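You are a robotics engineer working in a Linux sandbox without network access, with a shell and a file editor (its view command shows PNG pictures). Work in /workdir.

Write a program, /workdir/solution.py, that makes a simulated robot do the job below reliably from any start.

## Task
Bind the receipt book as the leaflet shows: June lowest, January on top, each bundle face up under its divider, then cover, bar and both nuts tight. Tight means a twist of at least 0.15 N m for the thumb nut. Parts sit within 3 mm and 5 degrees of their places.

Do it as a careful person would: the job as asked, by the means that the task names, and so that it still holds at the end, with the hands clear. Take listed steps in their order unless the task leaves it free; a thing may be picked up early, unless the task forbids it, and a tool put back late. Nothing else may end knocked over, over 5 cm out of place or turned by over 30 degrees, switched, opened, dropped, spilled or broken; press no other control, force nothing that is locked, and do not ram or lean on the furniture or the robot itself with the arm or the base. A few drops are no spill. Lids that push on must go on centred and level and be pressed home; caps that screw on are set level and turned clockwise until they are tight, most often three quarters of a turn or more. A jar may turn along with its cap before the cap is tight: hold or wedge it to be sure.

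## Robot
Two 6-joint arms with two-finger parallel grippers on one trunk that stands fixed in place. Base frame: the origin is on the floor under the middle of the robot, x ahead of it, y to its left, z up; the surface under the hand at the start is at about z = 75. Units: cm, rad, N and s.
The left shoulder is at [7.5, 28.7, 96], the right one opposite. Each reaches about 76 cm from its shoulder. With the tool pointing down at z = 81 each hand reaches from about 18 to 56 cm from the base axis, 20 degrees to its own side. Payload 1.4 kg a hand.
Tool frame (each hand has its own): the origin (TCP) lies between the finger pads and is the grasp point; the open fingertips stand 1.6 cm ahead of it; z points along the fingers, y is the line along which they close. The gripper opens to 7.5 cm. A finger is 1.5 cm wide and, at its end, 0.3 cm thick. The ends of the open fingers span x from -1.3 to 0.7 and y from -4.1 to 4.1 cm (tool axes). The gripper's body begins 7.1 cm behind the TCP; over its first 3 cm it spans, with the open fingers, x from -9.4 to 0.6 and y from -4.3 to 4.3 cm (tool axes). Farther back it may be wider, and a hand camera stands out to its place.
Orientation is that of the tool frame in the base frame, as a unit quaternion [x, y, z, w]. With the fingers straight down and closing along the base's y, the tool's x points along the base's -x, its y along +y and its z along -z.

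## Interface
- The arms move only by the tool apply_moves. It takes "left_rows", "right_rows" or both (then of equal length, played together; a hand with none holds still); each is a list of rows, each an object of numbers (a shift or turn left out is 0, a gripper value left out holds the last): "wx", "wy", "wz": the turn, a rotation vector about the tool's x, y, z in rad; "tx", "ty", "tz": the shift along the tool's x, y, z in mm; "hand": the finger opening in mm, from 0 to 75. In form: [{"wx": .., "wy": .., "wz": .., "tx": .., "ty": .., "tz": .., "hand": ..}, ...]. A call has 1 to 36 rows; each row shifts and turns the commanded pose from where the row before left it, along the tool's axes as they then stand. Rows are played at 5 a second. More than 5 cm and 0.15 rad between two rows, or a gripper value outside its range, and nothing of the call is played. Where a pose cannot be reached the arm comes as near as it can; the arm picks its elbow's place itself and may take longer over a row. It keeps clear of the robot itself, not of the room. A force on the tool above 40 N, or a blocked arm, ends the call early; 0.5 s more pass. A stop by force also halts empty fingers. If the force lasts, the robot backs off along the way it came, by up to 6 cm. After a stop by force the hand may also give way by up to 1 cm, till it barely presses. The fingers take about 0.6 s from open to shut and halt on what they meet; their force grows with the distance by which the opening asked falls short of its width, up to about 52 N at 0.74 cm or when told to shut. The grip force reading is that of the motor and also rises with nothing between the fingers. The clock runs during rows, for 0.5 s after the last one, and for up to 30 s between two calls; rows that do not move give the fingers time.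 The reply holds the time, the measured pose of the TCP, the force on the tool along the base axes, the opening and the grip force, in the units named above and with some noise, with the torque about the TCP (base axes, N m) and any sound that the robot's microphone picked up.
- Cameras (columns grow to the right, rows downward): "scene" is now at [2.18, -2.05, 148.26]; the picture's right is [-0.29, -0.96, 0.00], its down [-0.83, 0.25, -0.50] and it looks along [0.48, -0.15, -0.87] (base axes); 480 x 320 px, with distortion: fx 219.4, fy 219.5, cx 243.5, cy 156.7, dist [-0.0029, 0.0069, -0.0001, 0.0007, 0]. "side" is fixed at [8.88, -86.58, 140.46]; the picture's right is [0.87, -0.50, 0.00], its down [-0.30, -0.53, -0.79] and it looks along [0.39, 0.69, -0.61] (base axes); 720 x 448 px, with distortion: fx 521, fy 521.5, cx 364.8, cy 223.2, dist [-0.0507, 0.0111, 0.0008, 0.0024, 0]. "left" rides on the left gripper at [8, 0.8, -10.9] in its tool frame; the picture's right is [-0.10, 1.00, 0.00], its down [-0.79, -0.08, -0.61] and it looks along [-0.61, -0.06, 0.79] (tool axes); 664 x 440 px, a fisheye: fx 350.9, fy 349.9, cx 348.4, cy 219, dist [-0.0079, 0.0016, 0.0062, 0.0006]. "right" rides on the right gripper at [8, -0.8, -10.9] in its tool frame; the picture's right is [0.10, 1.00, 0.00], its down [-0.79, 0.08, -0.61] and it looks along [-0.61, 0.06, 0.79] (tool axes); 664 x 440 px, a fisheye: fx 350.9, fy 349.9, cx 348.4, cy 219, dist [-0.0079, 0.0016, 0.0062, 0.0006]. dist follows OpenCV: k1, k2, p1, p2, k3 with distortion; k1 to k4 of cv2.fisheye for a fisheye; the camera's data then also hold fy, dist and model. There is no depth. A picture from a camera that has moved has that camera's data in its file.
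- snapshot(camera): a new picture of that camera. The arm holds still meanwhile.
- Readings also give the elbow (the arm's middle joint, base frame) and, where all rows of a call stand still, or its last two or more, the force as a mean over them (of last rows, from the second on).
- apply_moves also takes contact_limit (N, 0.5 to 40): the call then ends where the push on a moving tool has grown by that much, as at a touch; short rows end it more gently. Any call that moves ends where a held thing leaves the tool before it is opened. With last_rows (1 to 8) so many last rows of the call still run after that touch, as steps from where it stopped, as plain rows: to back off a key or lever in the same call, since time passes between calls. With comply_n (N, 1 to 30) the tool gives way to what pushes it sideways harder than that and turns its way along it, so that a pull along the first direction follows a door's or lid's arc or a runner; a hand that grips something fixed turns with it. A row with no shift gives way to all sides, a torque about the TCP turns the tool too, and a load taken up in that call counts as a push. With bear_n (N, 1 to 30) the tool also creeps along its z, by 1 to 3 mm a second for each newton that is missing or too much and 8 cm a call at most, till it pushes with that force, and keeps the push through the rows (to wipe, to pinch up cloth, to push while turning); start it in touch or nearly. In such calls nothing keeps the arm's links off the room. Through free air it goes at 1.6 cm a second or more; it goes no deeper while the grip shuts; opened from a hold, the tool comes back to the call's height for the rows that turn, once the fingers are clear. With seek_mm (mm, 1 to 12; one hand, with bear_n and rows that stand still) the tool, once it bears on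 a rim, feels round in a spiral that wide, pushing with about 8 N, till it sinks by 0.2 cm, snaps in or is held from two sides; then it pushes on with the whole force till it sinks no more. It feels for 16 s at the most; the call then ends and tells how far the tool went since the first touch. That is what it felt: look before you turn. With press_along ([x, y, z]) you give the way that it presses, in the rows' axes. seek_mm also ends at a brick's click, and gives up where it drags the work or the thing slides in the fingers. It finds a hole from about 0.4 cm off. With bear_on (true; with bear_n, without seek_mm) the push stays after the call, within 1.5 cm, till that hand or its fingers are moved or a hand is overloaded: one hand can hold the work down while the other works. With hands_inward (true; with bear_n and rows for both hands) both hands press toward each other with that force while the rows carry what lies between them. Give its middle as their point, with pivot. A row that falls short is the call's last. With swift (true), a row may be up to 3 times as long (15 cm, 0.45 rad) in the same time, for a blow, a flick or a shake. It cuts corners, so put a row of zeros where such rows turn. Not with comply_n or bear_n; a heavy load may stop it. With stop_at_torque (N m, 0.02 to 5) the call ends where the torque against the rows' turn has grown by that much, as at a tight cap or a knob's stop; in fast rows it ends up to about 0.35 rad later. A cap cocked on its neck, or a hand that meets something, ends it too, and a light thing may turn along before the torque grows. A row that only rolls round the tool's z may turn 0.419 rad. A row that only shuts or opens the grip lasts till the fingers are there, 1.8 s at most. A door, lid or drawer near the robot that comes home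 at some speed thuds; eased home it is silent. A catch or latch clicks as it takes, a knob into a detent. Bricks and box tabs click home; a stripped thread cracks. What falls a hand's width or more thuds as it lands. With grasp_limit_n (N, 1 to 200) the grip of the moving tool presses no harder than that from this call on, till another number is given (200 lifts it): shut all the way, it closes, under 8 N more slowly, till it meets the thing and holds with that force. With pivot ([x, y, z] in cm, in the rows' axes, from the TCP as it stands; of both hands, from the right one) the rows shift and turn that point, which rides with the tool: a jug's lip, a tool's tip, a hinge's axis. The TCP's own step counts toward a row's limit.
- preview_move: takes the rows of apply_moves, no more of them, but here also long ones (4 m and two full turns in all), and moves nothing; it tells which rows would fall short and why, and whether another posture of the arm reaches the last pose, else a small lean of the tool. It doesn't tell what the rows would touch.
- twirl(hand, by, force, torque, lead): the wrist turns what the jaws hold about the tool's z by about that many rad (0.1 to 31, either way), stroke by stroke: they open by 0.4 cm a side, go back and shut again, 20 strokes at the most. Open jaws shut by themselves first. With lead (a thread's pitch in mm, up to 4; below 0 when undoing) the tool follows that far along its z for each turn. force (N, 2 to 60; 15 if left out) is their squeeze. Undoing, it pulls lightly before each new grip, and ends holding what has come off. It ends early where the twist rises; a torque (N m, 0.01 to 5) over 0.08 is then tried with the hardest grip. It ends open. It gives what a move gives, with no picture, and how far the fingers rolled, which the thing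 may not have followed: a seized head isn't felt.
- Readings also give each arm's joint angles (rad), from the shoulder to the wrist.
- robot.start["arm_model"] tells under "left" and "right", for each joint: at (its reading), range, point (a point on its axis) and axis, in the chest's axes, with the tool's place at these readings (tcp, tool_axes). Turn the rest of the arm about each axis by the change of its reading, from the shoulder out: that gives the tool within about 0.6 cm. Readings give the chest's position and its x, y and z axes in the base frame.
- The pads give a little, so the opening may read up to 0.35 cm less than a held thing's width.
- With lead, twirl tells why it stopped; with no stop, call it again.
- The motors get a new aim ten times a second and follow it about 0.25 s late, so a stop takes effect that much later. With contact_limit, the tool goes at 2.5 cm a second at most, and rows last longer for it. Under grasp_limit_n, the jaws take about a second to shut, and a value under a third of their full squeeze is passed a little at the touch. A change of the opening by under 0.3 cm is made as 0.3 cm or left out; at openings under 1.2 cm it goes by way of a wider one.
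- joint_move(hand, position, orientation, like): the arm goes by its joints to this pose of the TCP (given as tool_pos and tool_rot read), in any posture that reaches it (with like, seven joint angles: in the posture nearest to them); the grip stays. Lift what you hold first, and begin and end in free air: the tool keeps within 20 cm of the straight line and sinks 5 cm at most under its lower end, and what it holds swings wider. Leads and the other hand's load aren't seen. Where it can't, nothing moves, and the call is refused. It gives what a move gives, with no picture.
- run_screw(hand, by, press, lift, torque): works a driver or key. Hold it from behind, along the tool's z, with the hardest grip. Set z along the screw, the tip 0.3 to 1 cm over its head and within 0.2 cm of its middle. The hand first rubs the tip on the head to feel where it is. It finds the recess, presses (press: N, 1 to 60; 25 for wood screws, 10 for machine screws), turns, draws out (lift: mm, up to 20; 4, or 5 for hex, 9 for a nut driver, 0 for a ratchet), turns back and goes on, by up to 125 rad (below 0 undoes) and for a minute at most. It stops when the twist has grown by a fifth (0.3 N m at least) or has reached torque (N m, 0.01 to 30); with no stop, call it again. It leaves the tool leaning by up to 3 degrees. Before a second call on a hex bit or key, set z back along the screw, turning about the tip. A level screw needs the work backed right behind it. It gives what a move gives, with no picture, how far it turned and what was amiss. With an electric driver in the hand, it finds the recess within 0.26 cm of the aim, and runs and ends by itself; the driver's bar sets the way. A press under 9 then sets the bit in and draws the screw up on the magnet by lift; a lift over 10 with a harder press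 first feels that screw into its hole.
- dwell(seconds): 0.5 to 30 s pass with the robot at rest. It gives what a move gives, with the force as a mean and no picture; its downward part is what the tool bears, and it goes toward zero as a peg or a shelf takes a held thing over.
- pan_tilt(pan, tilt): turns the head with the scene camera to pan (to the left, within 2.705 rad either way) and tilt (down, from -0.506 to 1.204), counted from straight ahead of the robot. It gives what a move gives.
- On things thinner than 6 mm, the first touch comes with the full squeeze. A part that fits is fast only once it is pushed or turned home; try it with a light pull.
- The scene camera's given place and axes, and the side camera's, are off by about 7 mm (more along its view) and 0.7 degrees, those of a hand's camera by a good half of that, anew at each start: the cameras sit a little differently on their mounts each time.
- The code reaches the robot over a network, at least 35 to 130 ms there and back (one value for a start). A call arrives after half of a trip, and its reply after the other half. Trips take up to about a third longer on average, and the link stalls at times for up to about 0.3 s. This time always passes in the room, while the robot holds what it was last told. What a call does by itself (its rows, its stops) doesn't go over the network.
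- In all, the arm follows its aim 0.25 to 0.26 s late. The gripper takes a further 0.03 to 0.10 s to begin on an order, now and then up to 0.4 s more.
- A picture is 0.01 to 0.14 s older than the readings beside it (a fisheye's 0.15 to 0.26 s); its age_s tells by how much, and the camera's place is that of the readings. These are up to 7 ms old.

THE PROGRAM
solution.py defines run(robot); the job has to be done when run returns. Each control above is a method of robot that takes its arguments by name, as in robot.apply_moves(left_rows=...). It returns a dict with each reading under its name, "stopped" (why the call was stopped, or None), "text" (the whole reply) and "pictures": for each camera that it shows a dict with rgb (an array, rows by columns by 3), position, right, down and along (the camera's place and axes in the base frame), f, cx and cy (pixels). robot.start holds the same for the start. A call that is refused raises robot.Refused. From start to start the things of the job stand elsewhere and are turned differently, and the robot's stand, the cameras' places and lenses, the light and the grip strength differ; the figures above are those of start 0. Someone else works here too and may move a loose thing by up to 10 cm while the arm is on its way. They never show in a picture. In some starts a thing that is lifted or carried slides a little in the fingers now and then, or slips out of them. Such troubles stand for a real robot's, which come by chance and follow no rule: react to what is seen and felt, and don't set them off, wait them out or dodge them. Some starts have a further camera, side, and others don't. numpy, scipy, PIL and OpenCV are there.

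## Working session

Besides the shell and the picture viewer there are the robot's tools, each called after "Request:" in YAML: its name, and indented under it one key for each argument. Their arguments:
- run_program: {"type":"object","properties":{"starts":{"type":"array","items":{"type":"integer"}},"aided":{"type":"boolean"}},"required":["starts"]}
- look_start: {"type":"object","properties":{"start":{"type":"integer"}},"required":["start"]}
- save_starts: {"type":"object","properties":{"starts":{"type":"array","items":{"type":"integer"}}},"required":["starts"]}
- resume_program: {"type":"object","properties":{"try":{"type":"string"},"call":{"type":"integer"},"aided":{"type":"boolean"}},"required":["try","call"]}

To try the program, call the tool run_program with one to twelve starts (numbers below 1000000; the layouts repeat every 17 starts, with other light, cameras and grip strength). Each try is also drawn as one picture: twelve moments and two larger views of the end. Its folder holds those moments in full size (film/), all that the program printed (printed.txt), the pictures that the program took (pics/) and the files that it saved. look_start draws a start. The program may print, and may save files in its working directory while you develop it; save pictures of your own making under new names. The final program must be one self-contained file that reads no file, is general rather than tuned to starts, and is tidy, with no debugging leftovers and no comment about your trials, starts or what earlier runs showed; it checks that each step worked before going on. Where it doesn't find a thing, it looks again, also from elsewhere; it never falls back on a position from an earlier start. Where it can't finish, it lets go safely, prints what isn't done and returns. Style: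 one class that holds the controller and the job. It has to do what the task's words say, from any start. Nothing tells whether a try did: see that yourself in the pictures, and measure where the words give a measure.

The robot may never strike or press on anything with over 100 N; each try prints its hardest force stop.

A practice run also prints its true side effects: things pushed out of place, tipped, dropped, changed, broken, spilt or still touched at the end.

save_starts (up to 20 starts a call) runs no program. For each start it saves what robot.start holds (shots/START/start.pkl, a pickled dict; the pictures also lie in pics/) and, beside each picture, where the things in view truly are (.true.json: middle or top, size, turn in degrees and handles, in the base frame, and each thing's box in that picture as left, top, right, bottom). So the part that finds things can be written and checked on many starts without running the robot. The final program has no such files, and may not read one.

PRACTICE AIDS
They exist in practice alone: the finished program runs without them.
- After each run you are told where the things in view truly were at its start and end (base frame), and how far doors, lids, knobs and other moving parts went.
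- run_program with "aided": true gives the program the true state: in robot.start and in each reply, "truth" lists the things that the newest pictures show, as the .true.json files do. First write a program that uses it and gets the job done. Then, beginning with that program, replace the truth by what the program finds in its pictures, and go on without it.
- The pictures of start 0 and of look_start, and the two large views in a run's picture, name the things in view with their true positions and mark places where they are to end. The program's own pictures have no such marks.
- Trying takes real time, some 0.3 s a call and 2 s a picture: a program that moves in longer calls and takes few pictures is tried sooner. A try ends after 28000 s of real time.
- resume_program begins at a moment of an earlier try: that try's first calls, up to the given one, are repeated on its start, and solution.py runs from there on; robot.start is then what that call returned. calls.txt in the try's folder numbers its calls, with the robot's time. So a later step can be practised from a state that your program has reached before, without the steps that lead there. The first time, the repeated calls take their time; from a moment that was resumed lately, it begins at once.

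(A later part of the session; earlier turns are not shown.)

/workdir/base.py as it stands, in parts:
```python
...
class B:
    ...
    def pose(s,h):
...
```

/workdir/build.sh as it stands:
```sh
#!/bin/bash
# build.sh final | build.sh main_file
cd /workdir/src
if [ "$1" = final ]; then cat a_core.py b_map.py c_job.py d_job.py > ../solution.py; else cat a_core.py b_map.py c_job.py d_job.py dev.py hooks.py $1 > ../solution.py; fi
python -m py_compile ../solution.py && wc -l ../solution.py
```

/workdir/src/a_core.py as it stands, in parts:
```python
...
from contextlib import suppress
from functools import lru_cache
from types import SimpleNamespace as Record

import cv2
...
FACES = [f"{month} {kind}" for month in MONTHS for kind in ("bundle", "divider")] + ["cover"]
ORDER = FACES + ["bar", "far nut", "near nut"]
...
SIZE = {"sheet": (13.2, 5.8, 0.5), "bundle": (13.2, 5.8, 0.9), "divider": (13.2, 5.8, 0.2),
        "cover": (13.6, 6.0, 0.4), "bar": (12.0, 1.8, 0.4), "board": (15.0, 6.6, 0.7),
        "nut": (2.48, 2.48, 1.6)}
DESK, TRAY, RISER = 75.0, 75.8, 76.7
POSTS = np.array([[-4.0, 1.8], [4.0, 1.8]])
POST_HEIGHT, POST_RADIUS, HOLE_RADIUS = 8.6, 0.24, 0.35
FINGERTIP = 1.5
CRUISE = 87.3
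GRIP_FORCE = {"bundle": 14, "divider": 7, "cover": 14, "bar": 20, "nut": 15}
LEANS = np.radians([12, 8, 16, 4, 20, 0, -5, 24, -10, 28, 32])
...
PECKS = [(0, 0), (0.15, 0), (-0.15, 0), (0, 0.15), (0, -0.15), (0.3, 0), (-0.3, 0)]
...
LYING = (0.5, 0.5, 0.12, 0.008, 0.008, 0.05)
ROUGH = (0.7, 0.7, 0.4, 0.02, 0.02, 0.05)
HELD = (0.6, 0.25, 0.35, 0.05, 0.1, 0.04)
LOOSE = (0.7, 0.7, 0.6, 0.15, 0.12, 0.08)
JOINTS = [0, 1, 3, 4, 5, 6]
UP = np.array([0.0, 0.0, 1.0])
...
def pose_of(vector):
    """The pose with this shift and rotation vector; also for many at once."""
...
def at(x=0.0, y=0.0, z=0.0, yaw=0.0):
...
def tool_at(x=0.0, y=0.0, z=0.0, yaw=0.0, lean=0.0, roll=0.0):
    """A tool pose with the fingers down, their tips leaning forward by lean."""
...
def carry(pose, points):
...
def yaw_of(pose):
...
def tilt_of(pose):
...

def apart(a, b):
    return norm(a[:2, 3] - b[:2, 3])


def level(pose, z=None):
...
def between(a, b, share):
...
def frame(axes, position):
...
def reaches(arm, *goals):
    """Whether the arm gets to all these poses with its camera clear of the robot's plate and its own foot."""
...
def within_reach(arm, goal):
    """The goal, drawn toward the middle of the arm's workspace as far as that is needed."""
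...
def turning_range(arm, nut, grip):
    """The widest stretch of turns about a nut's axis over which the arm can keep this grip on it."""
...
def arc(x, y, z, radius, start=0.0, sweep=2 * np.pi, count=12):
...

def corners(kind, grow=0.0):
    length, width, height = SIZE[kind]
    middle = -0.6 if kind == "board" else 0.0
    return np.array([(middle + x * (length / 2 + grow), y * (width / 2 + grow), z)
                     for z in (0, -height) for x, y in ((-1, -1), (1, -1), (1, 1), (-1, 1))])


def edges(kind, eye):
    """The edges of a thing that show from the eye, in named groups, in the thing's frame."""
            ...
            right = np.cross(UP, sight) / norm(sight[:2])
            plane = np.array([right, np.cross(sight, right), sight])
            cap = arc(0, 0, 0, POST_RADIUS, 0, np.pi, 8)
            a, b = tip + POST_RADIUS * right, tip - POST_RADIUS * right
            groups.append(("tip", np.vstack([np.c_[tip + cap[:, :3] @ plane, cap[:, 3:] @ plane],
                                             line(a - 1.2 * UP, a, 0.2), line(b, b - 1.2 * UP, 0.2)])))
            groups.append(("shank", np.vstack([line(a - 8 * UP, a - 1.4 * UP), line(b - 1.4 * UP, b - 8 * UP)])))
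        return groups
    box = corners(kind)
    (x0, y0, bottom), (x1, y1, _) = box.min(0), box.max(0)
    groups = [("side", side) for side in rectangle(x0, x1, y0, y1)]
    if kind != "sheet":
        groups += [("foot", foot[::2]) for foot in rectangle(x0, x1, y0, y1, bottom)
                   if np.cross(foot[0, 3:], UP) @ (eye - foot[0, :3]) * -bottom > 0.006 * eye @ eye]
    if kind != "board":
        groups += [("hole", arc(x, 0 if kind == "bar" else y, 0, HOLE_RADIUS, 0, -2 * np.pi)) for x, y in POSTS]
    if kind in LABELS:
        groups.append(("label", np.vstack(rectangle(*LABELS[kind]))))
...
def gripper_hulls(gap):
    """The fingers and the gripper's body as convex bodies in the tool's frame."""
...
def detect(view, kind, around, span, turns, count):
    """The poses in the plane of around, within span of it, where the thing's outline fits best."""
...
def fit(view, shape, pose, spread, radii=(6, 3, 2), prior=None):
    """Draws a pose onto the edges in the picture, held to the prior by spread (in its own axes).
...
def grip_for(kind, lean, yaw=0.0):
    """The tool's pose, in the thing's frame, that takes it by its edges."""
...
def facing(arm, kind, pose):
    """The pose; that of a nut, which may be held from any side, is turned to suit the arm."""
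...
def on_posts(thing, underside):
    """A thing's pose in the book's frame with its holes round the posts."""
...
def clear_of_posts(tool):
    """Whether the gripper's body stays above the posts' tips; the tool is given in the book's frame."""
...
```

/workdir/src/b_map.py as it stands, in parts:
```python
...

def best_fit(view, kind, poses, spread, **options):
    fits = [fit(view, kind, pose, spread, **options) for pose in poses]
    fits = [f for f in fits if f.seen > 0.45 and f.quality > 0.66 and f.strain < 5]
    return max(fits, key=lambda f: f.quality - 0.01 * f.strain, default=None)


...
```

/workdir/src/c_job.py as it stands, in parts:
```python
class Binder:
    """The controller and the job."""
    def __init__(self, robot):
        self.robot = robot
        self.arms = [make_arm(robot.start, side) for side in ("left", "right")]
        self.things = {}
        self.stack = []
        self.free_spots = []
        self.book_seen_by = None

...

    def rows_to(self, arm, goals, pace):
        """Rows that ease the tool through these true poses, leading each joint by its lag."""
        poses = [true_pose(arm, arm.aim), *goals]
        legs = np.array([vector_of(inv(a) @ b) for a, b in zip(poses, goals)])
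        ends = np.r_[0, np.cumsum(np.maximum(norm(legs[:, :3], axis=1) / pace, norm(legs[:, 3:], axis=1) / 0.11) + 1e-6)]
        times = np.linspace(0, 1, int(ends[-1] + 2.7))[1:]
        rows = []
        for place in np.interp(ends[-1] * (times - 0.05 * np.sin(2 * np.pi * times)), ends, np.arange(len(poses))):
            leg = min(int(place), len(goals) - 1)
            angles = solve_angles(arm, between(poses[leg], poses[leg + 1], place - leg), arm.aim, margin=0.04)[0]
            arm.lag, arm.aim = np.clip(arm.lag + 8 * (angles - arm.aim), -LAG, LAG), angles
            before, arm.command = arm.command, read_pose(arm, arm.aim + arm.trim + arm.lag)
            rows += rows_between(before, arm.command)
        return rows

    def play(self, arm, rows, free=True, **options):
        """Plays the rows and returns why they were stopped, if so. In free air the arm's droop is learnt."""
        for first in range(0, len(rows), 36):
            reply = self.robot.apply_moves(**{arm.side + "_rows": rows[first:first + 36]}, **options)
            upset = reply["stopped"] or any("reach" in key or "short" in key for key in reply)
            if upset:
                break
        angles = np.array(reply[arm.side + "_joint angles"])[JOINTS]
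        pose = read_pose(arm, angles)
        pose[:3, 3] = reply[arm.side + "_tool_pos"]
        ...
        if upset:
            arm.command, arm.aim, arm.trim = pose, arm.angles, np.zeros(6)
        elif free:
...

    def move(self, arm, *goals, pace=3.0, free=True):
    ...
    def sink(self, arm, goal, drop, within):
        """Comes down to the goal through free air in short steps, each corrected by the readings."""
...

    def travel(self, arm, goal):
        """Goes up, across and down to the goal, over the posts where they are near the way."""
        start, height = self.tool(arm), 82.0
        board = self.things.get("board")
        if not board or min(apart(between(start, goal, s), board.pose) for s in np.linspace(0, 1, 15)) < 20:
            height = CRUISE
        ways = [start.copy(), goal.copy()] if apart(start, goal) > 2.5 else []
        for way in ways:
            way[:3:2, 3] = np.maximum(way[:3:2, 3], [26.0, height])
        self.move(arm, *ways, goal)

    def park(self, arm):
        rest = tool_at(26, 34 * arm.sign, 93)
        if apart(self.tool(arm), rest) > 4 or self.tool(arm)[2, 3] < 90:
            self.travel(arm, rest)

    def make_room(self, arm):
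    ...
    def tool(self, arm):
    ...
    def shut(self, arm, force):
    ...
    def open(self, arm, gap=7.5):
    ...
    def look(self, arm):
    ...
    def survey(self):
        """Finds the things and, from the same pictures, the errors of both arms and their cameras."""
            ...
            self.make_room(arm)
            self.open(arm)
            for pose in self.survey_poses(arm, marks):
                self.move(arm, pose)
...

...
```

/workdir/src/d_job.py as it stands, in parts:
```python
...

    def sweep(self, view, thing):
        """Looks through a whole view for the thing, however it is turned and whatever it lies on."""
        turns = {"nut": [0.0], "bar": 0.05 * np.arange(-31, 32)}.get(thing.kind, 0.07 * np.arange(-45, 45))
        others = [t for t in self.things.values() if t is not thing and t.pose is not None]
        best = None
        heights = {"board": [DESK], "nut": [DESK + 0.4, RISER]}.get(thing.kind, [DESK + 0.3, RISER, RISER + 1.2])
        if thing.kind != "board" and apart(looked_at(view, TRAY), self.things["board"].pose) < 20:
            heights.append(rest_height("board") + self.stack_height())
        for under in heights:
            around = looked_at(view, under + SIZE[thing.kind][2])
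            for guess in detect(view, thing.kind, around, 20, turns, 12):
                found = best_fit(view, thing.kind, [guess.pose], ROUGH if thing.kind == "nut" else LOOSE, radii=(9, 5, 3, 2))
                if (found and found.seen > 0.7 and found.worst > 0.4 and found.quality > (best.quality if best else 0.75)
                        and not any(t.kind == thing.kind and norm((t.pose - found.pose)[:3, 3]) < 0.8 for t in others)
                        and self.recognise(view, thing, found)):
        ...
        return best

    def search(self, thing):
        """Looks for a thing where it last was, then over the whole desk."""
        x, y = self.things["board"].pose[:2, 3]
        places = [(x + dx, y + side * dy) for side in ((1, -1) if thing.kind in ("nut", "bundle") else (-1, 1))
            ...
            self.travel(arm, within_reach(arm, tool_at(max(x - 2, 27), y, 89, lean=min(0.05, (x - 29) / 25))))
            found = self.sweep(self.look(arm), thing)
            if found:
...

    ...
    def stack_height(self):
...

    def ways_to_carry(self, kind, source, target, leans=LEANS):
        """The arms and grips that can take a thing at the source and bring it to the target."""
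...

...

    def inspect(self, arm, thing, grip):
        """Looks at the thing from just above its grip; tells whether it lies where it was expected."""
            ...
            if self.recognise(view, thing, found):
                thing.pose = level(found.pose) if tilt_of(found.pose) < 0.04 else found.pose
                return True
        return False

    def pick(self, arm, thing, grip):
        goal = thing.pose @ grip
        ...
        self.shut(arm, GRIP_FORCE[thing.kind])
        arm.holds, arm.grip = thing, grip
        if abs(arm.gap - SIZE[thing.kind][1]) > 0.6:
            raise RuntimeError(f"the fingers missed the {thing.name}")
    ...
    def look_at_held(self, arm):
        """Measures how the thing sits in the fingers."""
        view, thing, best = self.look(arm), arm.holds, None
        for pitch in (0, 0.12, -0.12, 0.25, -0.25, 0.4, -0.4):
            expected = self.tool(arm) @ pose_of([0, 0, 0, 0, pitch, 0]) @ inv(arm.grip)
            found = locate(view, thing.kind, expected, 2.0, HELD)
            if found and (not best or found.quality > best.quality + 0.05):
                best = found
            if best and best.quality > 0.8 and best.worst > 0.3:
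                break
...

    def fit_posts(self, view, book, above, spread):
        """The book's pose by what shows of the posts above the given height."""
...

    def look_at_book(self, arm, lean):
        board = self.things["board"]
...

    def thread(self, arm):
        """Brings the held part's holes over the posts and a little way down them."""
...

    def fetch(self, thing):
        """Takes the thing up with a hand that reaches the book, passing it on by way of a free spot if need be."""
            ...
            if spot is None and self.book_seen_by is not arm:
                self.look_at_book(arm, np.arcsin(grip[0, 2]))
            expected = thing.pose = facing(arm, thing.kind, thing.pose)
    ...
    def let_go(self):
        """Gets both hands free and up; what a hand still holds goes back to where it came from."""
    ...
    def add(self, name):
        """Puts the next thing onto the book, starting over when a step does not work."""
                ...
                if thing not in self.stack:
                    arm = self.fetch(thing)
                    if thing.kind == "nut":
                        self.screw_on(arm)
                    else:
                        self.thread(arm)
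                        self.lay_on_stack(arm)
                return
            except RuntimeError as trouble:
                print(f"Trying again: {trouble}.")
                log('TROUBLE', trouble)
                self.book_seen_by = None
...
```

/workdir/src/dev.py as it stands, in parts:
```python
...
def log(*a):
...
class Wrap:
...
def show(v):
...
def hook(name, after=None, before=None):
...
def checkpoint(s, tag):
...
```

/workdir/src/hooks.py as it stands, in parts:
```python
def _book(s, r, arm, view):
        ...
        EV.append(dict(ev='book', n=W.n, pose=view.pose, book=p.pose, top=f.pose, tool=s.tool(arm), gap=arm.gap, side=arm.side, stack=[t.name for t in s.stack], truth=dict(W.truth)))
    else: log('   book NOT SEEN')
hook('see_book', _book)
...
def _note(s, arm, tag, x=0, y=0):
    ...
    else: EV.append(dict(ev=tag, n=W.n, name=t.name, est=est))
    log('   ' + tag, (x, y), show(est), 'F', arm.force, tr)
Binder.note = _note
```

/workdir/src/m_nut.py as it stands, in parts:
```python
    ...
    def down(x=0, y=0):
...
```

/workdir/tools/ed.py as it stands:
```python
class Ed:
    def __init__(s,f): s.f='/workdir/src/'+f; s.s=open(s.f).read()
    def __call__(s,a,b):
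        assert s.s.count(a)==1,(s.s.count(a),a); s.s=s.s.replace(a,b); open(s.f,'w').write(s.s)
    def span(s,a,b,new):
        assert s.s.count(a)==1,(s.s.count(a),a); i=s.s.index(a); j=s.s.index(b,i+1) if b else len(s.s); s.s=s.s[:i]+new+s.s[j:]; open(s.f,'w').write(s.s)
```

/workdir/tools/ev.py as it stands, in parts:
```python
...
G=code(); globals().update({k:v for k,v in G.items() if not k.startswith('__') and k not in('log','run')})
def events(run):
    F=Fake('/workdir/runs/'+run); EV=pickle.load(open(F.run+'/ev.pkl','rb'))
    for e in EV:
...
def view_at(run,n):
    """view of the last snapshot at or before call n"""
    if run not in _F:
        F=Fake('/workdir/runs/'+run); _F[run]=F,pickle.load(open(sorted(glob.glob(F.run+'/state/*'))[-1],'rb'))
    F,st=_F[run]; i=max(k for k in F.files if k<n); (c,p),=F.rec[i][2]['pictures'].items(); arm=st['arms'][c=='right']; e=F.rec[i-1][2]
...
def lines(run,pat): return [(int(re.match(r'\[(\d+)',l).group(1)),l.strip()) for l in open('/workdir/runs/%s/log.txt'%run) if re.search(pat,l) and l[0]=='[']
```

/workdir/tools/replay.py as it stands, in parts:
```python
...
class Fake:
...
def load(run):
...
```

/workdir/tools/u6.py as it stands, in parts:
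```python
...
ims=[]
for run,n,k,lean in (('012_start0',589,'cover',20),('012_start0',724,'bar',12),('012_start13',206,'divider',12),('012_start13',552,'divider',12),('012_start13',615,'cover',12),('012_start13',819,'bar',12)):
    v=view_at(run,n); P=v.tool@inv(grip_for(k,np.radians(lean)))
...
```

```bash
cd /workdir
python - <<'E'
import sys; sys.path.insert(0,'tools')
from ed import Ed
a=Ed('a_core.py')
a('''        "nut": (2.48, 2.48, 1.6)}''','''        "nut": (2.48, 2.48, 1.6), "barred": (13.6, 6.0, 0.4)}''')
a('''    box = corners(kind)
''','''    if kind == "barred":
        cover, bar = edges("cover", UP), edges("bar", UP)[:4]
        return cover[:3] + cover[-1:] + [(name, side + [0, POSTS[0, 1], SIZE["bar"][2], 0, 0, 0]) for name, side in bar]
    box = corners(kind)
''')
a("HELD = (0.6, 0.25, 0.35, 0.05, 0.1, 0.04)\n","HELD = (0.6, 0.25, 0.35, 0.05, 0.1, 0.04)\nAT_HEIGHT = (0.5, 0.5, 0.01, 0.005, 0.005, 0.001)\n")
a('''def apart(a, b):''','''def lean_of(grip):
    return np.arctan2(grip[2, 0], -grip[2, 2]) * -1


def apart(a, b):''')
a("np.arctan2(grip[2, 0], -grip[2, 2]) * -1","np.arctan2(-grip[2, 0], -grip[2, 2])")
b=Ed('b_map.py')
b.span("def best_fit",None,'''def best_fit(view, kind, poses, spread, searches=((6, 3, 2),)):
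    fits = [fit(view, kind, pose, spread, radii) for pose in poses for radii in searches]
    fits = [f for f in fits if f.seen > 0.45 and f.quality > 0.66 and f.strain < 5]
    return max(fits, key=lambda f: f.quality - 0.01 * f.strain, default=None)


def locate(view, kind, pose, span=1.5, spread=LYING):
    """The thing's pose in the picture, if it lies about where it is expected."""
    turns = [0.0] if kind == "nut" else 0.05 * np.arange(-3, 4)
    poses = [found.pose for found in detect(view, kind, pose, span, turns, 3)]
    return best_fit(view, kind, poses + [pose], spread, ((6, 3, 2), (12, 6, 3, 2)))


def slid_to(view, pose, z):
    """The pose, moved along the line of sight to the given height."""
    sight = (pose - view.pose)[:3, 3]
    return at(*sight * (z - pose[2, 3]) / sight[2]) @ pose
''')
c=Ed('c_job.py')
c("def rows_to(self, arm, goals, pace):","def rows_to(self, arm, goals, pace, spin=0.11):")
c("norm(legs[:, 3:], axis=1) / 0.11)","norm(legs[:, 3:], axis=1) / spin)")
c("arm.command, arm.aim, arm.trim = pose, arm.angles, np.zeros(6)","arm.command, arm.aim = pose, angles - arm.trim - arm.lag")
d=Ed('d_job.py')
d("ROUGH if thing.kind == \"nut\" else LOOSE, radii=(9, 5, 3, 2))","ROUGH if thing.kind == \"nut\" else LOOSE, [(9, 5, 3, 2)])")
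d('''                thing.pose = level(found.pose) if tilt_of(found.pose) < 0.04 else found.pose
''','''                thing.pose = level(found.pose) if tilt_of(found.pose) < 0.04 else found.pose
                for top in np.add([DESK, TRAY, RISER], SIZE[thing.kind][2]):
                    if abs(thing.pose[2, 3] - top) < (0.4 if thing.kind == "nut" else 0.15):
                        thing.pose = slid_to(view, thing.pose, top)
''')
d("arm.holds, arm.grip = thing, grip\n","arm.holds, arm.grip = thing, at(z=(self.tool(arm) - goal)[2, 3]) @ grip\n")
d('''        for pitch in (0, 0.12, -0.12, 0.25, -0.25, 0.4, -0.4):
            expected = self.tool(arm) @ pose_of([0, 0, 0, 0, pitch, 0]) @ inv(arm.grip)
            found = locate(view, thing.kind, expected, 2.0, HELD)
''','''        nut = thing.kind == "nut"
        for pitch, rise in product([0] if nut else [0, 0.1, -0.1, 0.2, -0.2, 0.35, -0.35], (0, 0.35, -0.35)):
            expected = self.tool(arm) @ inv(arm.grip) @ pose_of([0, 0, rise, 0, pitch, 0])
            found = locate(view, thing.kind, expected, 2.0, AT_HEIGHT if nut else HELD)
''')
d("if best and best.quality > 0.8 and best.worst > 0.3:","if best and (nut or best.quality > 0.78 and best.worst > 0.2):")
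a("from functools import lru_cache\n","from functools import lru_cache\nfrom itertools import product\n")
d.span("    def fit_posts","    def look_at_book",'''    def fit_posts(self, view, book, above, spread, which=(0, 1)):
        """The book's pose by what shows of these posts above the given height."""
        groups = edges("posts", carry(inv(book), view.pose[:3, 3]))
        shape = [(name, group[group[:, 2] > above]) for k, (name, group) in enumerate(groups)
                 if k // 2 in which and group[:, 2].max() > above]
        fits = [fit(view, shape, book @ at(x, y), spread, (3, 2), book) for x in (-0.1, 0.1) for y in (-0.12, 0, 0.12)]
        return max(fits, key=lambda f: f.quality + f.matched.mean() - 0.03 * f.strain)

    def see_book(self, arm, view):
        """Measures the book by its top part and the posts; tells whether both are as expected."""
        board, height = self.things["board"], self.stack_height()
        top, barred = [board, *self.stack[:len(FACES)]][-1], len(self.stack) > len(FACES)
        seat = at(z=height - barred * SIZE["bar"][2])
        found = locate(view, "barred" if barred else top.kind, board.pose @ seat, 2.0, ROUGH)
        if not found or abs((found.pose - board.pose @ seat)[2, 3]) > 0.7 or tilt_of(found.pose) > 0.05:
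            return False
        book = slid_to(view, level(found.pose), BOOK + seat[2, 3]) @ inv(seat)
        bare = (0,) if len(self.stack) > len(FACES) + 1 else (0, 1)
        posts = self.fit_posts(view, book, height + 0.1, (0.25, 0.2, 0.1, 0.001, 0.001, 0.015), bare)
        self.dbg = found, posts
        if posts.quality < 0.35:
            return False
        board.pose, self.book_seen_by = posts.pose, arm
        return True

''')
d.span("    def thread(self","    def fetch",'''    def thread(self, arm, on_tips):
        """Brings the held thing over the posts and a little way down them; on_tips is its pose as it meets them."""
        thing = arm.holds

        def over_tips(height, x=0.0, y=0.0):
            return at(x, y, height) @ on_tips @ arm.grip

        def depth():
            return (over_tips(0) - self.tool(arm))[2, 3]

        for x, y in np.array(PECKS) * (0.6 if thing.kind == "nut" else 1.0):
            self.sink(arm, over_tips(0.35, x, y), 0.9, 0.07)
            self.note(arm, 'hover', x, y)
            self.move(arm, over_tips(-1.0, x, y), pace=0.2, free=False)
            self.note(arm, 'down', x, y)
            if thing.kind == "nut" and depth() < 0.3:
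                arm.grip = at(z=-depth()) @ arm.grip
                self.look_at_held(arm)
            for radius in (0.13, 0.26):
                if depth() < 0.45:
                    ring = [*arc(x, y, 0, radius, count=8)[[*range(8), 0], :2], (x, y)]
                    self.move(arm, *[over_tips(-1.0, *place) for place in ring], pace=0.15, free=False)
                    self.note(arm, 'stirred', x, y)
            if depth() > 0.45:
                return
            self.move(arm, over_tips(1.5), pace=1.0, free=False)
            self.look_at_held(arm)
        raise RuntimeError(f"the {thing.name} did not go onto the posts")

    def lay_on_stack(self, arm):
        """Threads the held part, checks that the posts stand through it and lets it down."""
        thing, book, height = arm.holds, self.things["board"].pose, self.stack_height()

        def down_to(underside):
            return book @ on_posts(thing, underside) @ arm.grip

        self.travel(arm, down_to(POST_HEIGHT + 1.5))
        self.look_at_held(arm)
        self.thread(arm, book @ on_posts(thing, POST_HEIGHT))
        self.move(arm, down_to(max(POST_HEIGHT - 1.7, height + 0.5)), pace=0.4, free=False)
        view = self.look_at_held(arm)
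        holes = carry(inv(book) @ thing.pose @ inv(on_posts(thing, 0)), np.c_[POSTS, [0, 0]])[:, 2].max()
        posts = self.fit_posts(view, book, min(holes + SIZE[thing.kind][2], POST_HEIGHT - 0.5), (0.15, 0.15, 0.1, 0.002, 0.002, 0.02))
        log('   threaded %.2f' % (holes - POST_HEIGHT), 'posts q %.2f' % posts.quality, show(inv(book) @ posts.pose))
        if holes > POST_HEIGHT - 0.45:
            raise RuntimeError(f"the {thing.name} is not on both posts")
        tips = carry(arm.grip, [(x, y, FINGERTIP) for x in (-0.5, 0.6) for y in (-arm.gap / 2, arm.gap / 2)])
        under = height + max(0.05, 0.1 - tips[:, 2].min() - SIZE[thing.kind][2])
        while not clear_of_posts(on_posts(thing, under) @ arm.grip):
            under += 0.1
        if holes - under > 1.5:
            self.move(arm, down_to(under + 0.7), pace=0.6)
        self.move(arm, down_to(under), pace=0.4, free=False)
        self.open(arm, SIZE[thing.kind][1] + 1.4)
        self.stack.append(thing)
        self.move(arm, down_to(max(under + 2.0, POST_HEIGHT + 0.8)), pace=1.5)
        self.look_at_book(arm, lean_of(arm.grip))

    # ------------------------------------------------------------ the nuts

    def set_nut(self, arm):
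        """Sets the held nut on its post and leaves it there, down at the thread."""
        nut, board = arm.holds, self.things["board"]
        post = facing(arm, "nut", board.pose @ on_posts(nut, POST_HEIGHT))
        low, high = turning_range(arm, post, arm.grip)
        turn = at(yaw=yaw_of(post) + np.clip(-yaw_of(post), low + 0.15, high - 0.15))
        self.travel(arm, at(*post[:3, 3] + 1.6 * UP) @ turn @ arm.grip)
        view = self.look_at_held(arm)
        tip = self.fit_posts(view, board.pose, self.stack_height() + 0.1, (0.1, 0.1, 0.01, 0.001, 0.001, 0.001),
                             [int(nut.name == "far nut")])
        log('   tip q %.2f' % tip.quality, show(inv(board.pose) @ tip.pose))
        on_tip = at(*(board.pose @ on_posts(nut, POST_HEIGHT))[:3, 3]) @ turn
        self.thread(arm, on_tip)
        self.open(arm, NUT_OPENING)
        nut.pose = facing(arm, "nut", board.pose @ on_posts(nut, self.stack_height() + 0.15))
        self.stack.append(nut)

    def see_nut(self, arm, nut):
        """Corrects the place of a nut on its post, across the line of sight."""
        view = self.look(arm)
        found = locate(view, "nut", nut.pose, 1.5, LYING)
        if found:
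            shift, sight = (found.pose - nut.pose)[:3, 3], (nut.pose - view.pose)[:3, 3]
            across = np.cross(UP, sight) / norm(sight[:2])
            log('   nut seen', shift, 'across %.2f' % (shift @ across), 'q %.2f' % found.quality)
            nut.pose = at(*across * (shift @ across)) @ nut.pose
        return bool(found)

    def stroke(self, arm, nut, grip, start, end, final):
        """Turns the nut clockwise, bearing down so that the book stays put; tells whether the twist stopped it."""
        force, press, spin, torque = (200, 3.0, 0.02, 0.3) if final else (30, 1.8, 0.08, 0.15)

        def held(turn, depth=0.0):
            return nut.pose @ at(z=-depth, yaw=turn) @ grip

        def turned():
            return yaw_of(inv(nut.pose) @ self.tool(arm))

        self.move(arm, *map(held, np.linspace(turned(), start, 12)))
        seen = self.see_nut(arm, nut)
        self.move(arm, held(start))
        self.shut(arm, force)
        if abs(arm.gap - SIZE["nut"][1]) > 0.6:
            raise RuntimeError(f"the fingers missed the {nut.name}")
        self.move(arm, held(start, press), pace=0.6, free=False)
        self.note2(arm, nut, grip, 'pressed')
        rows = self.rows_to(arm, [held(turn, press) for turn in np.linspace(start, end, 12)], 1.0, spin)
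        stopped = self.play(arm, rows, False, stop_at_torque=torque)
        self.note2(arm, nut, grip, 'turned')
        self.move(arm, held(turned()), pace=0.6, free=False)
        self.open(arm, NUT_OPENING)
        if not (self.see_nut(arm, nut) or seen):
            raise RuntimeError(f"the {nut.name} is not to be seen on its post")
        return bool(stopped)

    def tighten(self, arm, nut):
        """Runs the nut down stroke by stroke till it resists, then till it stands the full twist."""
        grip = grip_for("nut", lean_of(arm.grip))
        low, high = turning_range(arm, nut.pose, grip)
        start = min(high - 0.1, max(1.2, low + 2.5))
        if norm((self.tool(arm) - nut.pose @ grip)[:3, 3]) > 1.5:
            self.travel(arm, at(z=3) @ nut.pose @ grip)
            self.open(arm, NUT_OPENING)
            self.move(arm, nut.pose @ grip, pace=1.0)
        for _ in range(24):
            if self.stroke(arm, nut, grip, start, max(low + 0.1, start - 2.4), False):
                if self.stroke(arm, nut, grip, 0.3, -0.3, True):
                    self.move(arm, at(z=4) @ self.tool(arm), pace=1.0)
                    return
        raise RuntimeError(f"the {nut.name} does not get tight")

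''')
d('''                    arm = self.fetch(thing)
                    if thing.kind == "nut":
                        self.screw_on(arm)
                    else:
                        self.thread(arm)
                        self.lay_on_stack(arm)
''','''                    arm = self.fetch(thing)
                    (self.set_nut if thing.kind == "nut" else self.lay_on_stack)(arm)
                if thing.kind == "nut":
                    self.tighten(arm, thing)
''')
d("self.look_at_book(arm, np.arcsin(grip[0, 2]))","self.look_at_book(arm, lean_of(grip))")
a("DESK, TRAY, RISER = 75.0, 75.8, 76.7","DESK, BOOK, TRAY, RISER = 75.0, 75.75, 75.8, 76.7")
a("FINGERTIP = 1.5\n","FINGERTIP = 1.5\nNUT_OPENING = 4.2\n")
h=Ed('hooks.py')
h("log('   ' + tag, (x, y),","log('   ' + tag, '(%.2f %.2f)' % (x, y),")
E
cat >> src/hooks.py <<'E'
def _note2(s, arm, nut, grip, tag):
    raw = ''
    if tag == 'turned' and W.truth:
        tq = arm.torque; W.snapshot(camera=arm.side)
        raw = [(q['centre'], q['yaw'], q['tilt']) for q in W.rec[-1][2].get('truth', []) if 'nut' in q['name'] or 'bar' in q['name']]
    log('   ' + tag, show(inv(nut.pose) @ s.tool(arm) @ inv(grip)), arm.force, arm.torque, arm.gap, raw)
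Binder.note2 = _note2
hook('tighten', None, lambda s, arm, n: checkpoint(s, 'tighten'))
E
cat > src/m_stack.py <<'E'
def main(W):
    b = Binder(W); b.survey()
    for n in ORDER: b.add(n)
    for a in b.arms: b.park(a)
E
./build.sh m_stack.py
cat > tools/u8.py <<'E'
from ev import *
import time
for run in ('012_start0','012_start13'):
    F=Fake('/workdir/runs/'+run); b=Binder(F); b.tool=lambda arm:V.tool; b.look=lambda arm:V; arm=b.arms[0]; out=[]; t0=time.time()
    G['log']=lambda *a:None; G['W']=Wrap(F)
    for n,l in lines(run,'==|held -?\\d|sit right'):
        if '==' in l:
            w=l.split(); k=[x for x in w if x in SIZE][0]; g=grip_for(k,np.radians(float(w[w.index('lean')+1]))); continue
        V=view_at(run,n); arm.holds=Record(kind=k,name=k); arm.grip=b.g0=g
        try: b.look_at_held(arm); out.append('%s%.0f'%(k[:2] if 'sit' not in l else k[:2].upper(),b.dbg.quality*100))
        except RuntimeError: out.append('FAIL%d'%n)
    print(*out,time.time()-t0)
st=pickle.load(open(sorted(glob.glob(F.run+'/state/*'))[-1],'rb')); vars(b).update(st); P=b.things['board'].pose
for n,l in lines(run,'NOT SEEN')[:6]:
    b.things['board'].pose=P; b.dbg=None; r=b.see_book(arm,view_at(run,n)); print(n,r,b.dbg and (b.dbg[0].quality,b.dbg[1].quality,show(b.dbg[1].pose)))
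E
cd tools; python u8.py | sed 's/np.float64//g'; cd ..; for s in 0 13; do grep -h "down (\|stirred\|==\|threaded" runs/012_start$s/log.txt | awk '/==/{printf " | %s%s",substr($4,1,3),substr($5,1,1)} /down/{printf " D%s",$6} /stirred/{printf " S"} /threaded/{printf " q%s",$7}'; echo; done
```

```text
1261 ../solution.py
bu94 bu78 di92 di81 bu82 bu91 bu79 di93 di78 bu86 bu87 bu82 di82 di68 bu88 bu94 bu81 di92 di83 bu92 bu85 di91 di75 bu95 bu88 bu79 di81 di72 CO88 CO88 CO84 co85 co70 BA94 BA87 ba91 BA91 BA90 BA97 BA87 ba85 13.005484819412231
bu98 bu84 di91 di73 bu96 bu86 di87 DI78 di86 di91 di82 bu88 bu88 bu86 bu71 bu92 bu86 di86 di74 bu86 bu81 di87 di79 bu92 bu84 DI85 di90 di83 di81 CO87 CO85 CO86 CO82 co89 CO86 co86 co83 BA92 ba93 ba95 ba98 ba83 nu76 11.537832736968994
799 False None
881 True ((0.7947303921568627), (0.65625), '460.7,-20.0,757.6mm -0.0,-0.0,0.3deg')
884 True ((0.8610294117647059), (0.6875), '461.3,-20.0,757.6mm 0.0,-0.0,0.2deg')
887 True ((0.7193220338983051), (0.875), '461.0,-22.8,757.6mm 0.0,-0.0,-0.2deg')
916 True ((0.909607843137255), (0.78125), '468.6,-16.7,757.5mm 0.0,-0.0,-0.3deg')
919 True ((0.8779166666666667), (0.8125), '468.9,-17.7,757.0mm 0.0,0.0,-0.2deg')
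 | Junb D-0.3,-0.9,-7.5mm q0.60 | Jund D-0.1,0.7,-9.7mm q0.82 | Mayb | Mayb D0.2,0.2,-6.1mm q0.70 | Mayd D1.1,0.7,-7.9mm q0.75 | Aprb | Aprb D-0.0,-0.3,-9.3mm q0.62 | Aprd D1.0,0.1,-6.0mm q0.72 | Marb | Marb D0.1,-0.8,-8.0mm q0.58 | Mard D-0.3,-0.1,-9.8mm q0.72 | Febb D0.2,0.7,-9.1mm q0.71 | Febd D0.5,-0.4,-7.2mm q0.72 | Janb | Janb D0.5,0.3,-7.2mm q0.60 | Jand D0.5,-0.1,-6.5mm q0.69 | covr | covr | covr | covr | covr D1.2,0.1,-7.9mm q0.72 | barr | barr | barr | barr | barr | barr
 | Junb D-1.0,-1.6,-9.7mm q0.75 | Jund D-1.0,0.9,-9.3mm q0.75 | Mayb D-0.6,0.4,-11.4mm q0.86 | Mayd D-0.3,-1.0,-7.7mm | Mayd D0.3,-0.7,-9.9mm q0.81 | Aprb D-0.0,1.0,1.3mm S D1.1,0.1,0.1mm S D-1.0,-1.0,-8.2mm q0.65 | Aprd | Marb D-1.2,0.5,-11.7mm q0.86 | Mard D1.0,0.5,-7.2mm q0.81 | Febb D-0.5,0.6,-5.9mm q0.75 | Febd D0.2,0.3,-5.9mm q0.78 | Janb D-0.2,0.9,-10.3mm q0.71 | Jand | Jand D0.0,-0.3,-8.4mm q0.75 | covr | covr | covr | covr | covr | covr D-0.2,0.4,-7.6mm q0.71 | barr | barr D1.4,1.0,3.4mm S D1.0,-0.0,-5.5mm q0.70 | farn | farn | farn | farn | farn | farn | farn
```

```bash
cd /workdir && awk -F'[][ ]' '$2>=865 && $2<=922' runs/012_start13/log.txt | cut -c1-170; awk -F'[][ ]' '$2>=330 && $2<=352' runs/012_start13/log.txt | cut -c1-150; cat > tools/u9.py <<'E'
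from ev import *
F=Fake('/workdir/runs/012_start13'); last=None
for i,(k,kw,e) in enumerate(F.rec):
    t=[q['centre'] for q in e.get('truth',[]) if 'board' in q['name']]
    if t and t!=last: print(i+1,t); last=t
for i in range(886,916):
    k,kw,e=F.rec[i]
    if k=='apply_moves':
        s='left' if 'left_rows' in kw else 'right'
        if len(kw[s+'_rows'])>5: print(i+1,s,len(kw[s+'_rows']),e[s+'_tool_pos'],e[s+'_force'])
E
cd tools; python u9.py
```

```text
[870 1064]    hover (0.15, 0) 2.2,0.2,3.9mm 0.0,-0.0,-0.1deg F [ 0.1  0.2 -0.2] true 1.5,1.0,6.0mm 0.0,0.0,0.0deg
[871 1066]    down (0.15, 0) 1.0,-0.0,-5.5mm 0.1,0.1,0.2deg F [ 0.6 -0.2  0. ] 
[874 1068]    held -2.1,0.6,-6.3mm -0.1,-1.5,0.3deg gap 1.71 q 0.83 w 0.50
[874 1068]    threaded -0.83 posts q 0.70 0.3,-0.0,0.1mm 0.0,0.0,0.3deg
[881 1074]    book NOT SEEN
[884 1076]    book NOT SEEN
[887 1078]    book NOT SEEN
[887 1078] TROUBLE the book is not as it was left
[891 1084]    searched far nut 488.1,358.4,770.9mm 0.1,-0.3,0.0deg
[891 1084] == far nut left lean 12 relay
[894 1087]    inspect True -4.7,-0.2,4.5mm 0.0,0.0,-0.0deg
[901 1098]    shut 2.42 15.1
[905 1105]    held 1.4,0.1,0.9mm -0.2,-2.2,0.0deg gap 2.42 q 0.72 w 0.38
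[912 1113] == far nut right lean 28 
[916 1121]    book NOT SEEN
[919 1123]    book NOT SEEN
[922 1125]    book NOT SEEN
[922 1125] TROUBLE the book is not as it was left
[922 1125] == far nut right lean 28 
[336 409]    shut 5.77 9.6
[338 416]   ! apply_moves stopped in row 13 (right hand): the held thing left the tool; the commanded pose is now the measured one [('stopped in row 1
[338 416] TROUBLE the right hand was stopped: stopped in row 13 (right hand): the held thing left the tool; the commanded pose is now the measured one
[346 425]    searched April divider 461.4,-21.0,792.2mm 0.6,0.2,-0.1deg
[346 425] == March bundle left lean 16 
[350 436]    book left top q 0.78 w 0.50 posts q 0.88 w 0.85 top-in-book -2.4,-0.3,37.0mm -0.0,1.4,0.1deg | 461.2,-20.8,757.3mm -0.0,-0.0,-0.2deg
4 [[45.5, -2.0, 79.7]]
916 [[46.3, -1.7, 79.7]]
888 right 13 [26.17, -33.8, 92.92] [-0.1, -0.2, -0.1]
892 left 7 [48.33, 36.35, 82.93] [-1.4, 0.4, 0.0]
903 left 19 [32.88, -1.83, 79.96] [-0.2, -0.4, -0.3]
913 left 16 [25.77, 34.12, 92.94] [-1.1, -0.4, -0.9]
914 right 13 [43.46, -1.96, 89.25] [-1.7, -1.1, -1.2]
```

```bash
cd /workdir && python - <<'E'
import sys; sys.path.insert(0,'tools')
from ed import Ed
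a=Ed('a_core.py')
a("CRUISE = 87.3\n","# The tool's height on its way over the trays, and over the posts.\nLOW, CRUISE = 81.8, 87.3\n")
a.s+='''

def clear_of_book(tool, room=0.7):
    """Whether the open hand and its camera stay off the book; the tool is given in the book's frame."""
    hulls = gripper_hulls(7.5) + [np.array(list(product((5, 11), (-3, 3), (-8.5, -13))))]
    points = carry(tool, [(a + b) / 2 for hull in hulls for a, b in product(hull, hull)])
    return (abs(points - [-0.6, 0, 0]) > np.add([7.5, 3.3, POST_HEIGHT + 0.5], room)).any(1).all()


def in_the_way(spot, kind, thing):
    """Whether the thing lies where a part of this kind would come to lie on the spot."""
    if thing.pose is None:
        return False
    outline = carry(inv(spot) @ thing.pose, corners(thing.kind))[:, :2]
    room = np.array(SIZE[kind][:2]) / 2 + 1.2
    return ((outline.min(0) < room) & (outline.max(0) > -room)).all()
'''
a("def corners(kind, grow=0.0):","def corners(kind):")
a("(middle + x * (length / 2 + grow), y * (width / 2 + grow), z)","(middle + x * length / 2, y * width / 2, z)")
c=Ed('c_job.py')
c.span("    def travel(self","    def park",'''    def travel(self, arm, goal):
        """Goes up, across and down to the goal: over the posts, but low over the trays with a load."""
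        start, ways = self.tool(arm), []
        steps = int(apart(start, goal) / 2)
        stations = [between(start, goal, k / max(steps, 1)) for k in range(steps + 1)]
        for leg in zip(stations, stations[1:]):
            places = [inv(self.things["board"].pose) @ at(z=LOW - way[2, 3]) @ way for way in leg if self.things]
            low = places and all(clear_of_book(p, 2.0) and (abs(p[:2, 3]) > [18, 10.5]).any() for p in places)
            for way in leg:
                height = max(LOW if low else CRUISE, 0 if arm.holds else way[2, 3])
                ways.append(at(max(0, 26 - way[0, 3]), 0, height - way[2, 3]) @ way)
        self.move(arm, *ways, goal)

''')
d=Ed('d_job.py')
d("def sweep(self, view, thing):","def sweep(self, view, thing, heights):")
d.span('''        heights = {"board": [DESK]''','''            around = looked_at''','''        for under in heights:
''')
d('''    def search(self, thing):
        """Looks for a thing where it last was, then over the whole desk."""
''','''    def search(self, thing, heights=None):
        """Looks for a thing where it last was, then over the whole desk; heights are what it may lie on."""
        heights = heights or [DESK + 0.3, RISER, RISER + 1.2, BOOK + self.stack_height()]
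''')
d("self.sweep(self.look(arm), thing)","self.sweep(self.look(arm), thing, heights)")
d.span("    def ways_to_carry","    def inspect",'''    def ways_to_carry(self, kind, source, target, awkward):
        """The arms and grips that can take a thing at the source and bring it to the target."""
        for lean in LEANS:
            for arm in sorted(self.arms, key=lambda arm: apart(arm.base, source)):
                start, end = facing(arm, kind, source), facing(arm, kind, target)
                for grip in (grip_for(kind, lean), grip_for(kind, lean, np.pi))[:1 if kind == "nut" else 2]:
                    if (reaches(arm, end @ grip, start @ grip, at(z=3) @ start @ grip)
                            and (awkward or clear_of_book(inv(self.things["board"].pose) @ start @ grip))):
                        yield arm, grip

    def ways_to_book(self, thing, source, awkward):
        """As above for the book. Only awkward ways lean the hand far or leave it little room to turn a nut."""
        hover = self.things["board"].pose @ on_posts(thing, POST_HEIGHT + 1.0)
        for arm, grip in self.ways_to_carry(thing.kind, source, hover, awkward):
            if thing.kind == "nut":
                if np.ptp(turning_range(arm, facing(arm, "nut", hover), grip)) > (1.0 if awkward else 2.0):
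                    yield arm, grip
            elif awkward or lean_of(grip) < np.radians(22):
                yield arm, grip

    def plan(self, thing):
        """The arm, grip and spot for the thing's next move: to the book, or to a spot from which that works."""
        kind, board = thing.kind, self.things["board"]
        spots = sorted(self.free_spots, key=lambda spot: apart(spot, board.pose @ at(-8)))
        spots += [level(board.pose @ at(-16, y), DESK) for y in (0, 2, -2) if kind in ("bundle", "nut")]
        spots = [spot @ at(z=SIZE[kind][2]) for spot in spots
                 if not any(in_the_way(spot, kind, other) for other in self.things.values())]
        moves = [(awkward, spot) for awkward in (False, True) for spot in [None] + spots]
        if in_the_way(board.pose, "board", thing):
            moves.sort(key=lambda move: move[1] is None)
        for awkward, spot in moves:
            for arm, grip in self.ways_to_book(thing, thing.pose if spot is None else spot, awkward):
                if spot is None:
                    return arm, grip, None
                for arm, grip in self.ways_to_carry(kind, thing.pose, spot, awkward):
                    if clear_of_book(inv(board.pose) @ facing(arm, kind, spot) @ grip):
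                        return arm, grip, facing(arm, kind, spot)
                break
        raise LookupError(f"the {thing.name} is out of reach")

''')
d('''        self.open(arm)
        thing.pose = spot''','''        self.open(arm, min(7.5, SIZE[thing.kind][1] + 1.7))
        thing.pose = spot''')
d.span("    def see_book","    def thread",'''    def top_of_book(self):
        """What the book shows from above, and its place in the book's frame."""
        top, barred = [self.things["board"], *self.stack[:len(FACES)]][-1], len(self.stack) > len(FACES)
        seat = at(z=self.stack_height() - barred * SIZE["bar"][2])
        return Record(name=top.name, kind="barred" if barred else top.kind, pose=self.things["board"].pose @ seat), seat

    def see_book(self, arm, view):
        """Measures the book by its top part and the posts; tells whether both are as expected."""
        top, seat = self.top_of_book()
        found = locate(view, top.kind, top.pose, 2.0, ROUGH)
        if not found or abs((found.pose - top.pose)[2, 3]) > 0.7 or tilt_of(found.pose) > 0.05:
            return False
        book = slid_to(view, level(found.pose), BOOK + seat[2, 3]) @ inv(seat)
        bare = (0,) if len(self.stack) > len(FACES) + 1 else (0, 1)
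        posts = self.fit_posts(view, book, self.stack_height() + 0.1, (0.25, 0.2, 0.1, 0.001, 0.001, 0.015), bare)
        self.dbg = found, posts
        if posts.quality < 0.35:
            return False
        self.things["board"].pose, self.book_seen_by = posts.pose, arm
        return True

    def look_at_book(self, arm, lean):
        board = self.things["board"]
        for attempt, shift in enumerate([at(-2.5), at(-4, 0, 3), at(-3, -2, 2)] * 2):
            if attempt == 3:
                top, seat = self.top_of_book()
                self.search(top, [top.pose[2, 3] - SIZE[top.kind][2]])
                board.pose = level(top.pose @ inv(seat), BOOK)
            height = max(POST_HEIGHT + 2.7, self.stack_height() + 5.5)
            self.make_room(arm)
            self.travel(arm, within_reach(arm, shift @ board.pose @ tool_at(z=height, lean=min(lean, 0.25))))
            self.open(arm)
            if self.see_book(arm, self.look(arm)):
                return
        raise RuntimeError("the book is not as it was left")

''')
d("others = [t for t in self.things.values() if t is not thing and t.pose is not None]","others = [t for t in self.things.values() if t.name != thing.name and t.kind == thing.kind == \"nut\"]")
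d("and not any(t.kind == thing.kind and norm((t.pose - found.pose)[:3, 3]) < 0.8 for t in others)","and not any(apart(t.pose, found.pose) < 2 for t in others)")
d('''        if holes > POST_HEIGHT - 0.45:''','''        if holes > POST_HEIGHT - 0.45 or posts.quality < 0.3:''')
d.s+='''
    def do_job(self):
        try:
            self.survey()
            for name in ORDER:
                self.add(name)
                self.done.append(name)
        except (RuntimeError, LookupError, self.robot.Refused) as trouble:
            print(f"Stopped: {trouble}. Not done: {', '.join(name for name in ORDER if name not in self.done)}.")
            with suppress(RuntimeError, self.robot.Refused):
                self.let_go()
        for arm in self.arms:
            with suppress(RuntimeError, self.robot.Refused):
                self.park(arm)


def run(robot):
    Binder(robot).do_job()
'''
d('''                print(f"Trying again: {trouble}.")\n''','')
c("        self.stack = []\n","        self.stack = []\n        self.done = []\n")
E
cat > src/m_stack.py <<'E'
def main(W):
    Binder(W).do_job(); log('END')
E
./build.sh m_stack.py; cd tools; python u4.py
cat > /workdir/tools/sum.sh <<'E'
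#!/bin/bash
# compact summary of runs
for d in "$@"; do echo "--- $d"; awk '/==/{printf " |%s%s%s",substr($4,1,3),substr($5,1,1),($NF=="relay"?">":"")} / down \(/{printf " D"} /stirred/{printf "s"} /threaded/{printf " q%s",substr($7,3)} /NOT SEEN/{printf " NS"} /inspect False/{printf " IF"} /searched/{printf " se"} / turned /{printf "t"} /torque/{printf "!"} /TROUBLE/{printf " <%s %s>",$1,(/left the tool/?"SLIP":substr($0,index($0,"TROUBLE")+12,45))} /Error/{printf " %s",$0} /END/{printf " END%s",$2}' /workdir/runs/$d/log.txt; echo; done
E
chmod +x /workdir/tools/sum.sh
```

```text
1305 ../solution.py
0 r16 r12 l32>r16 r12 l12>r16 r12 l16>r16 r12 r12 r12 l24>r12 r12 r20 r12 l12>r32 l12>r12  3s
6 r12 r12 l12 r12 l8>l12 r12 l12 r12 l12 r12 l12 r12 r12 r12 l16>r12 l12  1s
7 l12 r12 l12 l12 l0 r12 l12 r-5 l12 r12 l12 r8 r12 r8 l12 l12  0s
8 l12 r12 l12 r8 l12 r12 l12 r8 l12 r12 l12 r8 r12 r12 l12 l12  0s
13 l16 r12 l16 r12 l16 r12 l16 r12 r12 r12 l16 r12 r12 r12 l12>r28 l12  1s
16 l12 r20 l12 l12 l12 r20 l12 r20 l12 r20 l12 r20 r20 r20 l16 l12  1s
```

```bash
cd /workdir && python - <<'E'
import sys; sys.path.insert(0,'tools')
from ed import Ed
d=Ed('d_job.py')
d('''            if thing.kind == "nut":
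                if np.ptp(turning_range(arm, facing(arm, "nut", hover), grip)) > (1.0 if awkward else 2.0):
                    yield arm, grip
            elif awkward or lean_of(grip) < np.radians(22):
                yield arm, grip
''','''            nut = thing.kind == "nut"
            room = np.ptp(turning_range(arm, facing(arm, "nut", hover), grip)) if nut else np.inf
            if room > 1.0 and (awkward or room > 2.0 and lean_of(grip) < np.radians(30 if nut else 22)):
                yield arm, grip
''')
E
./build.sh m_stack.py
```

```text
1304 ../solution.py
```

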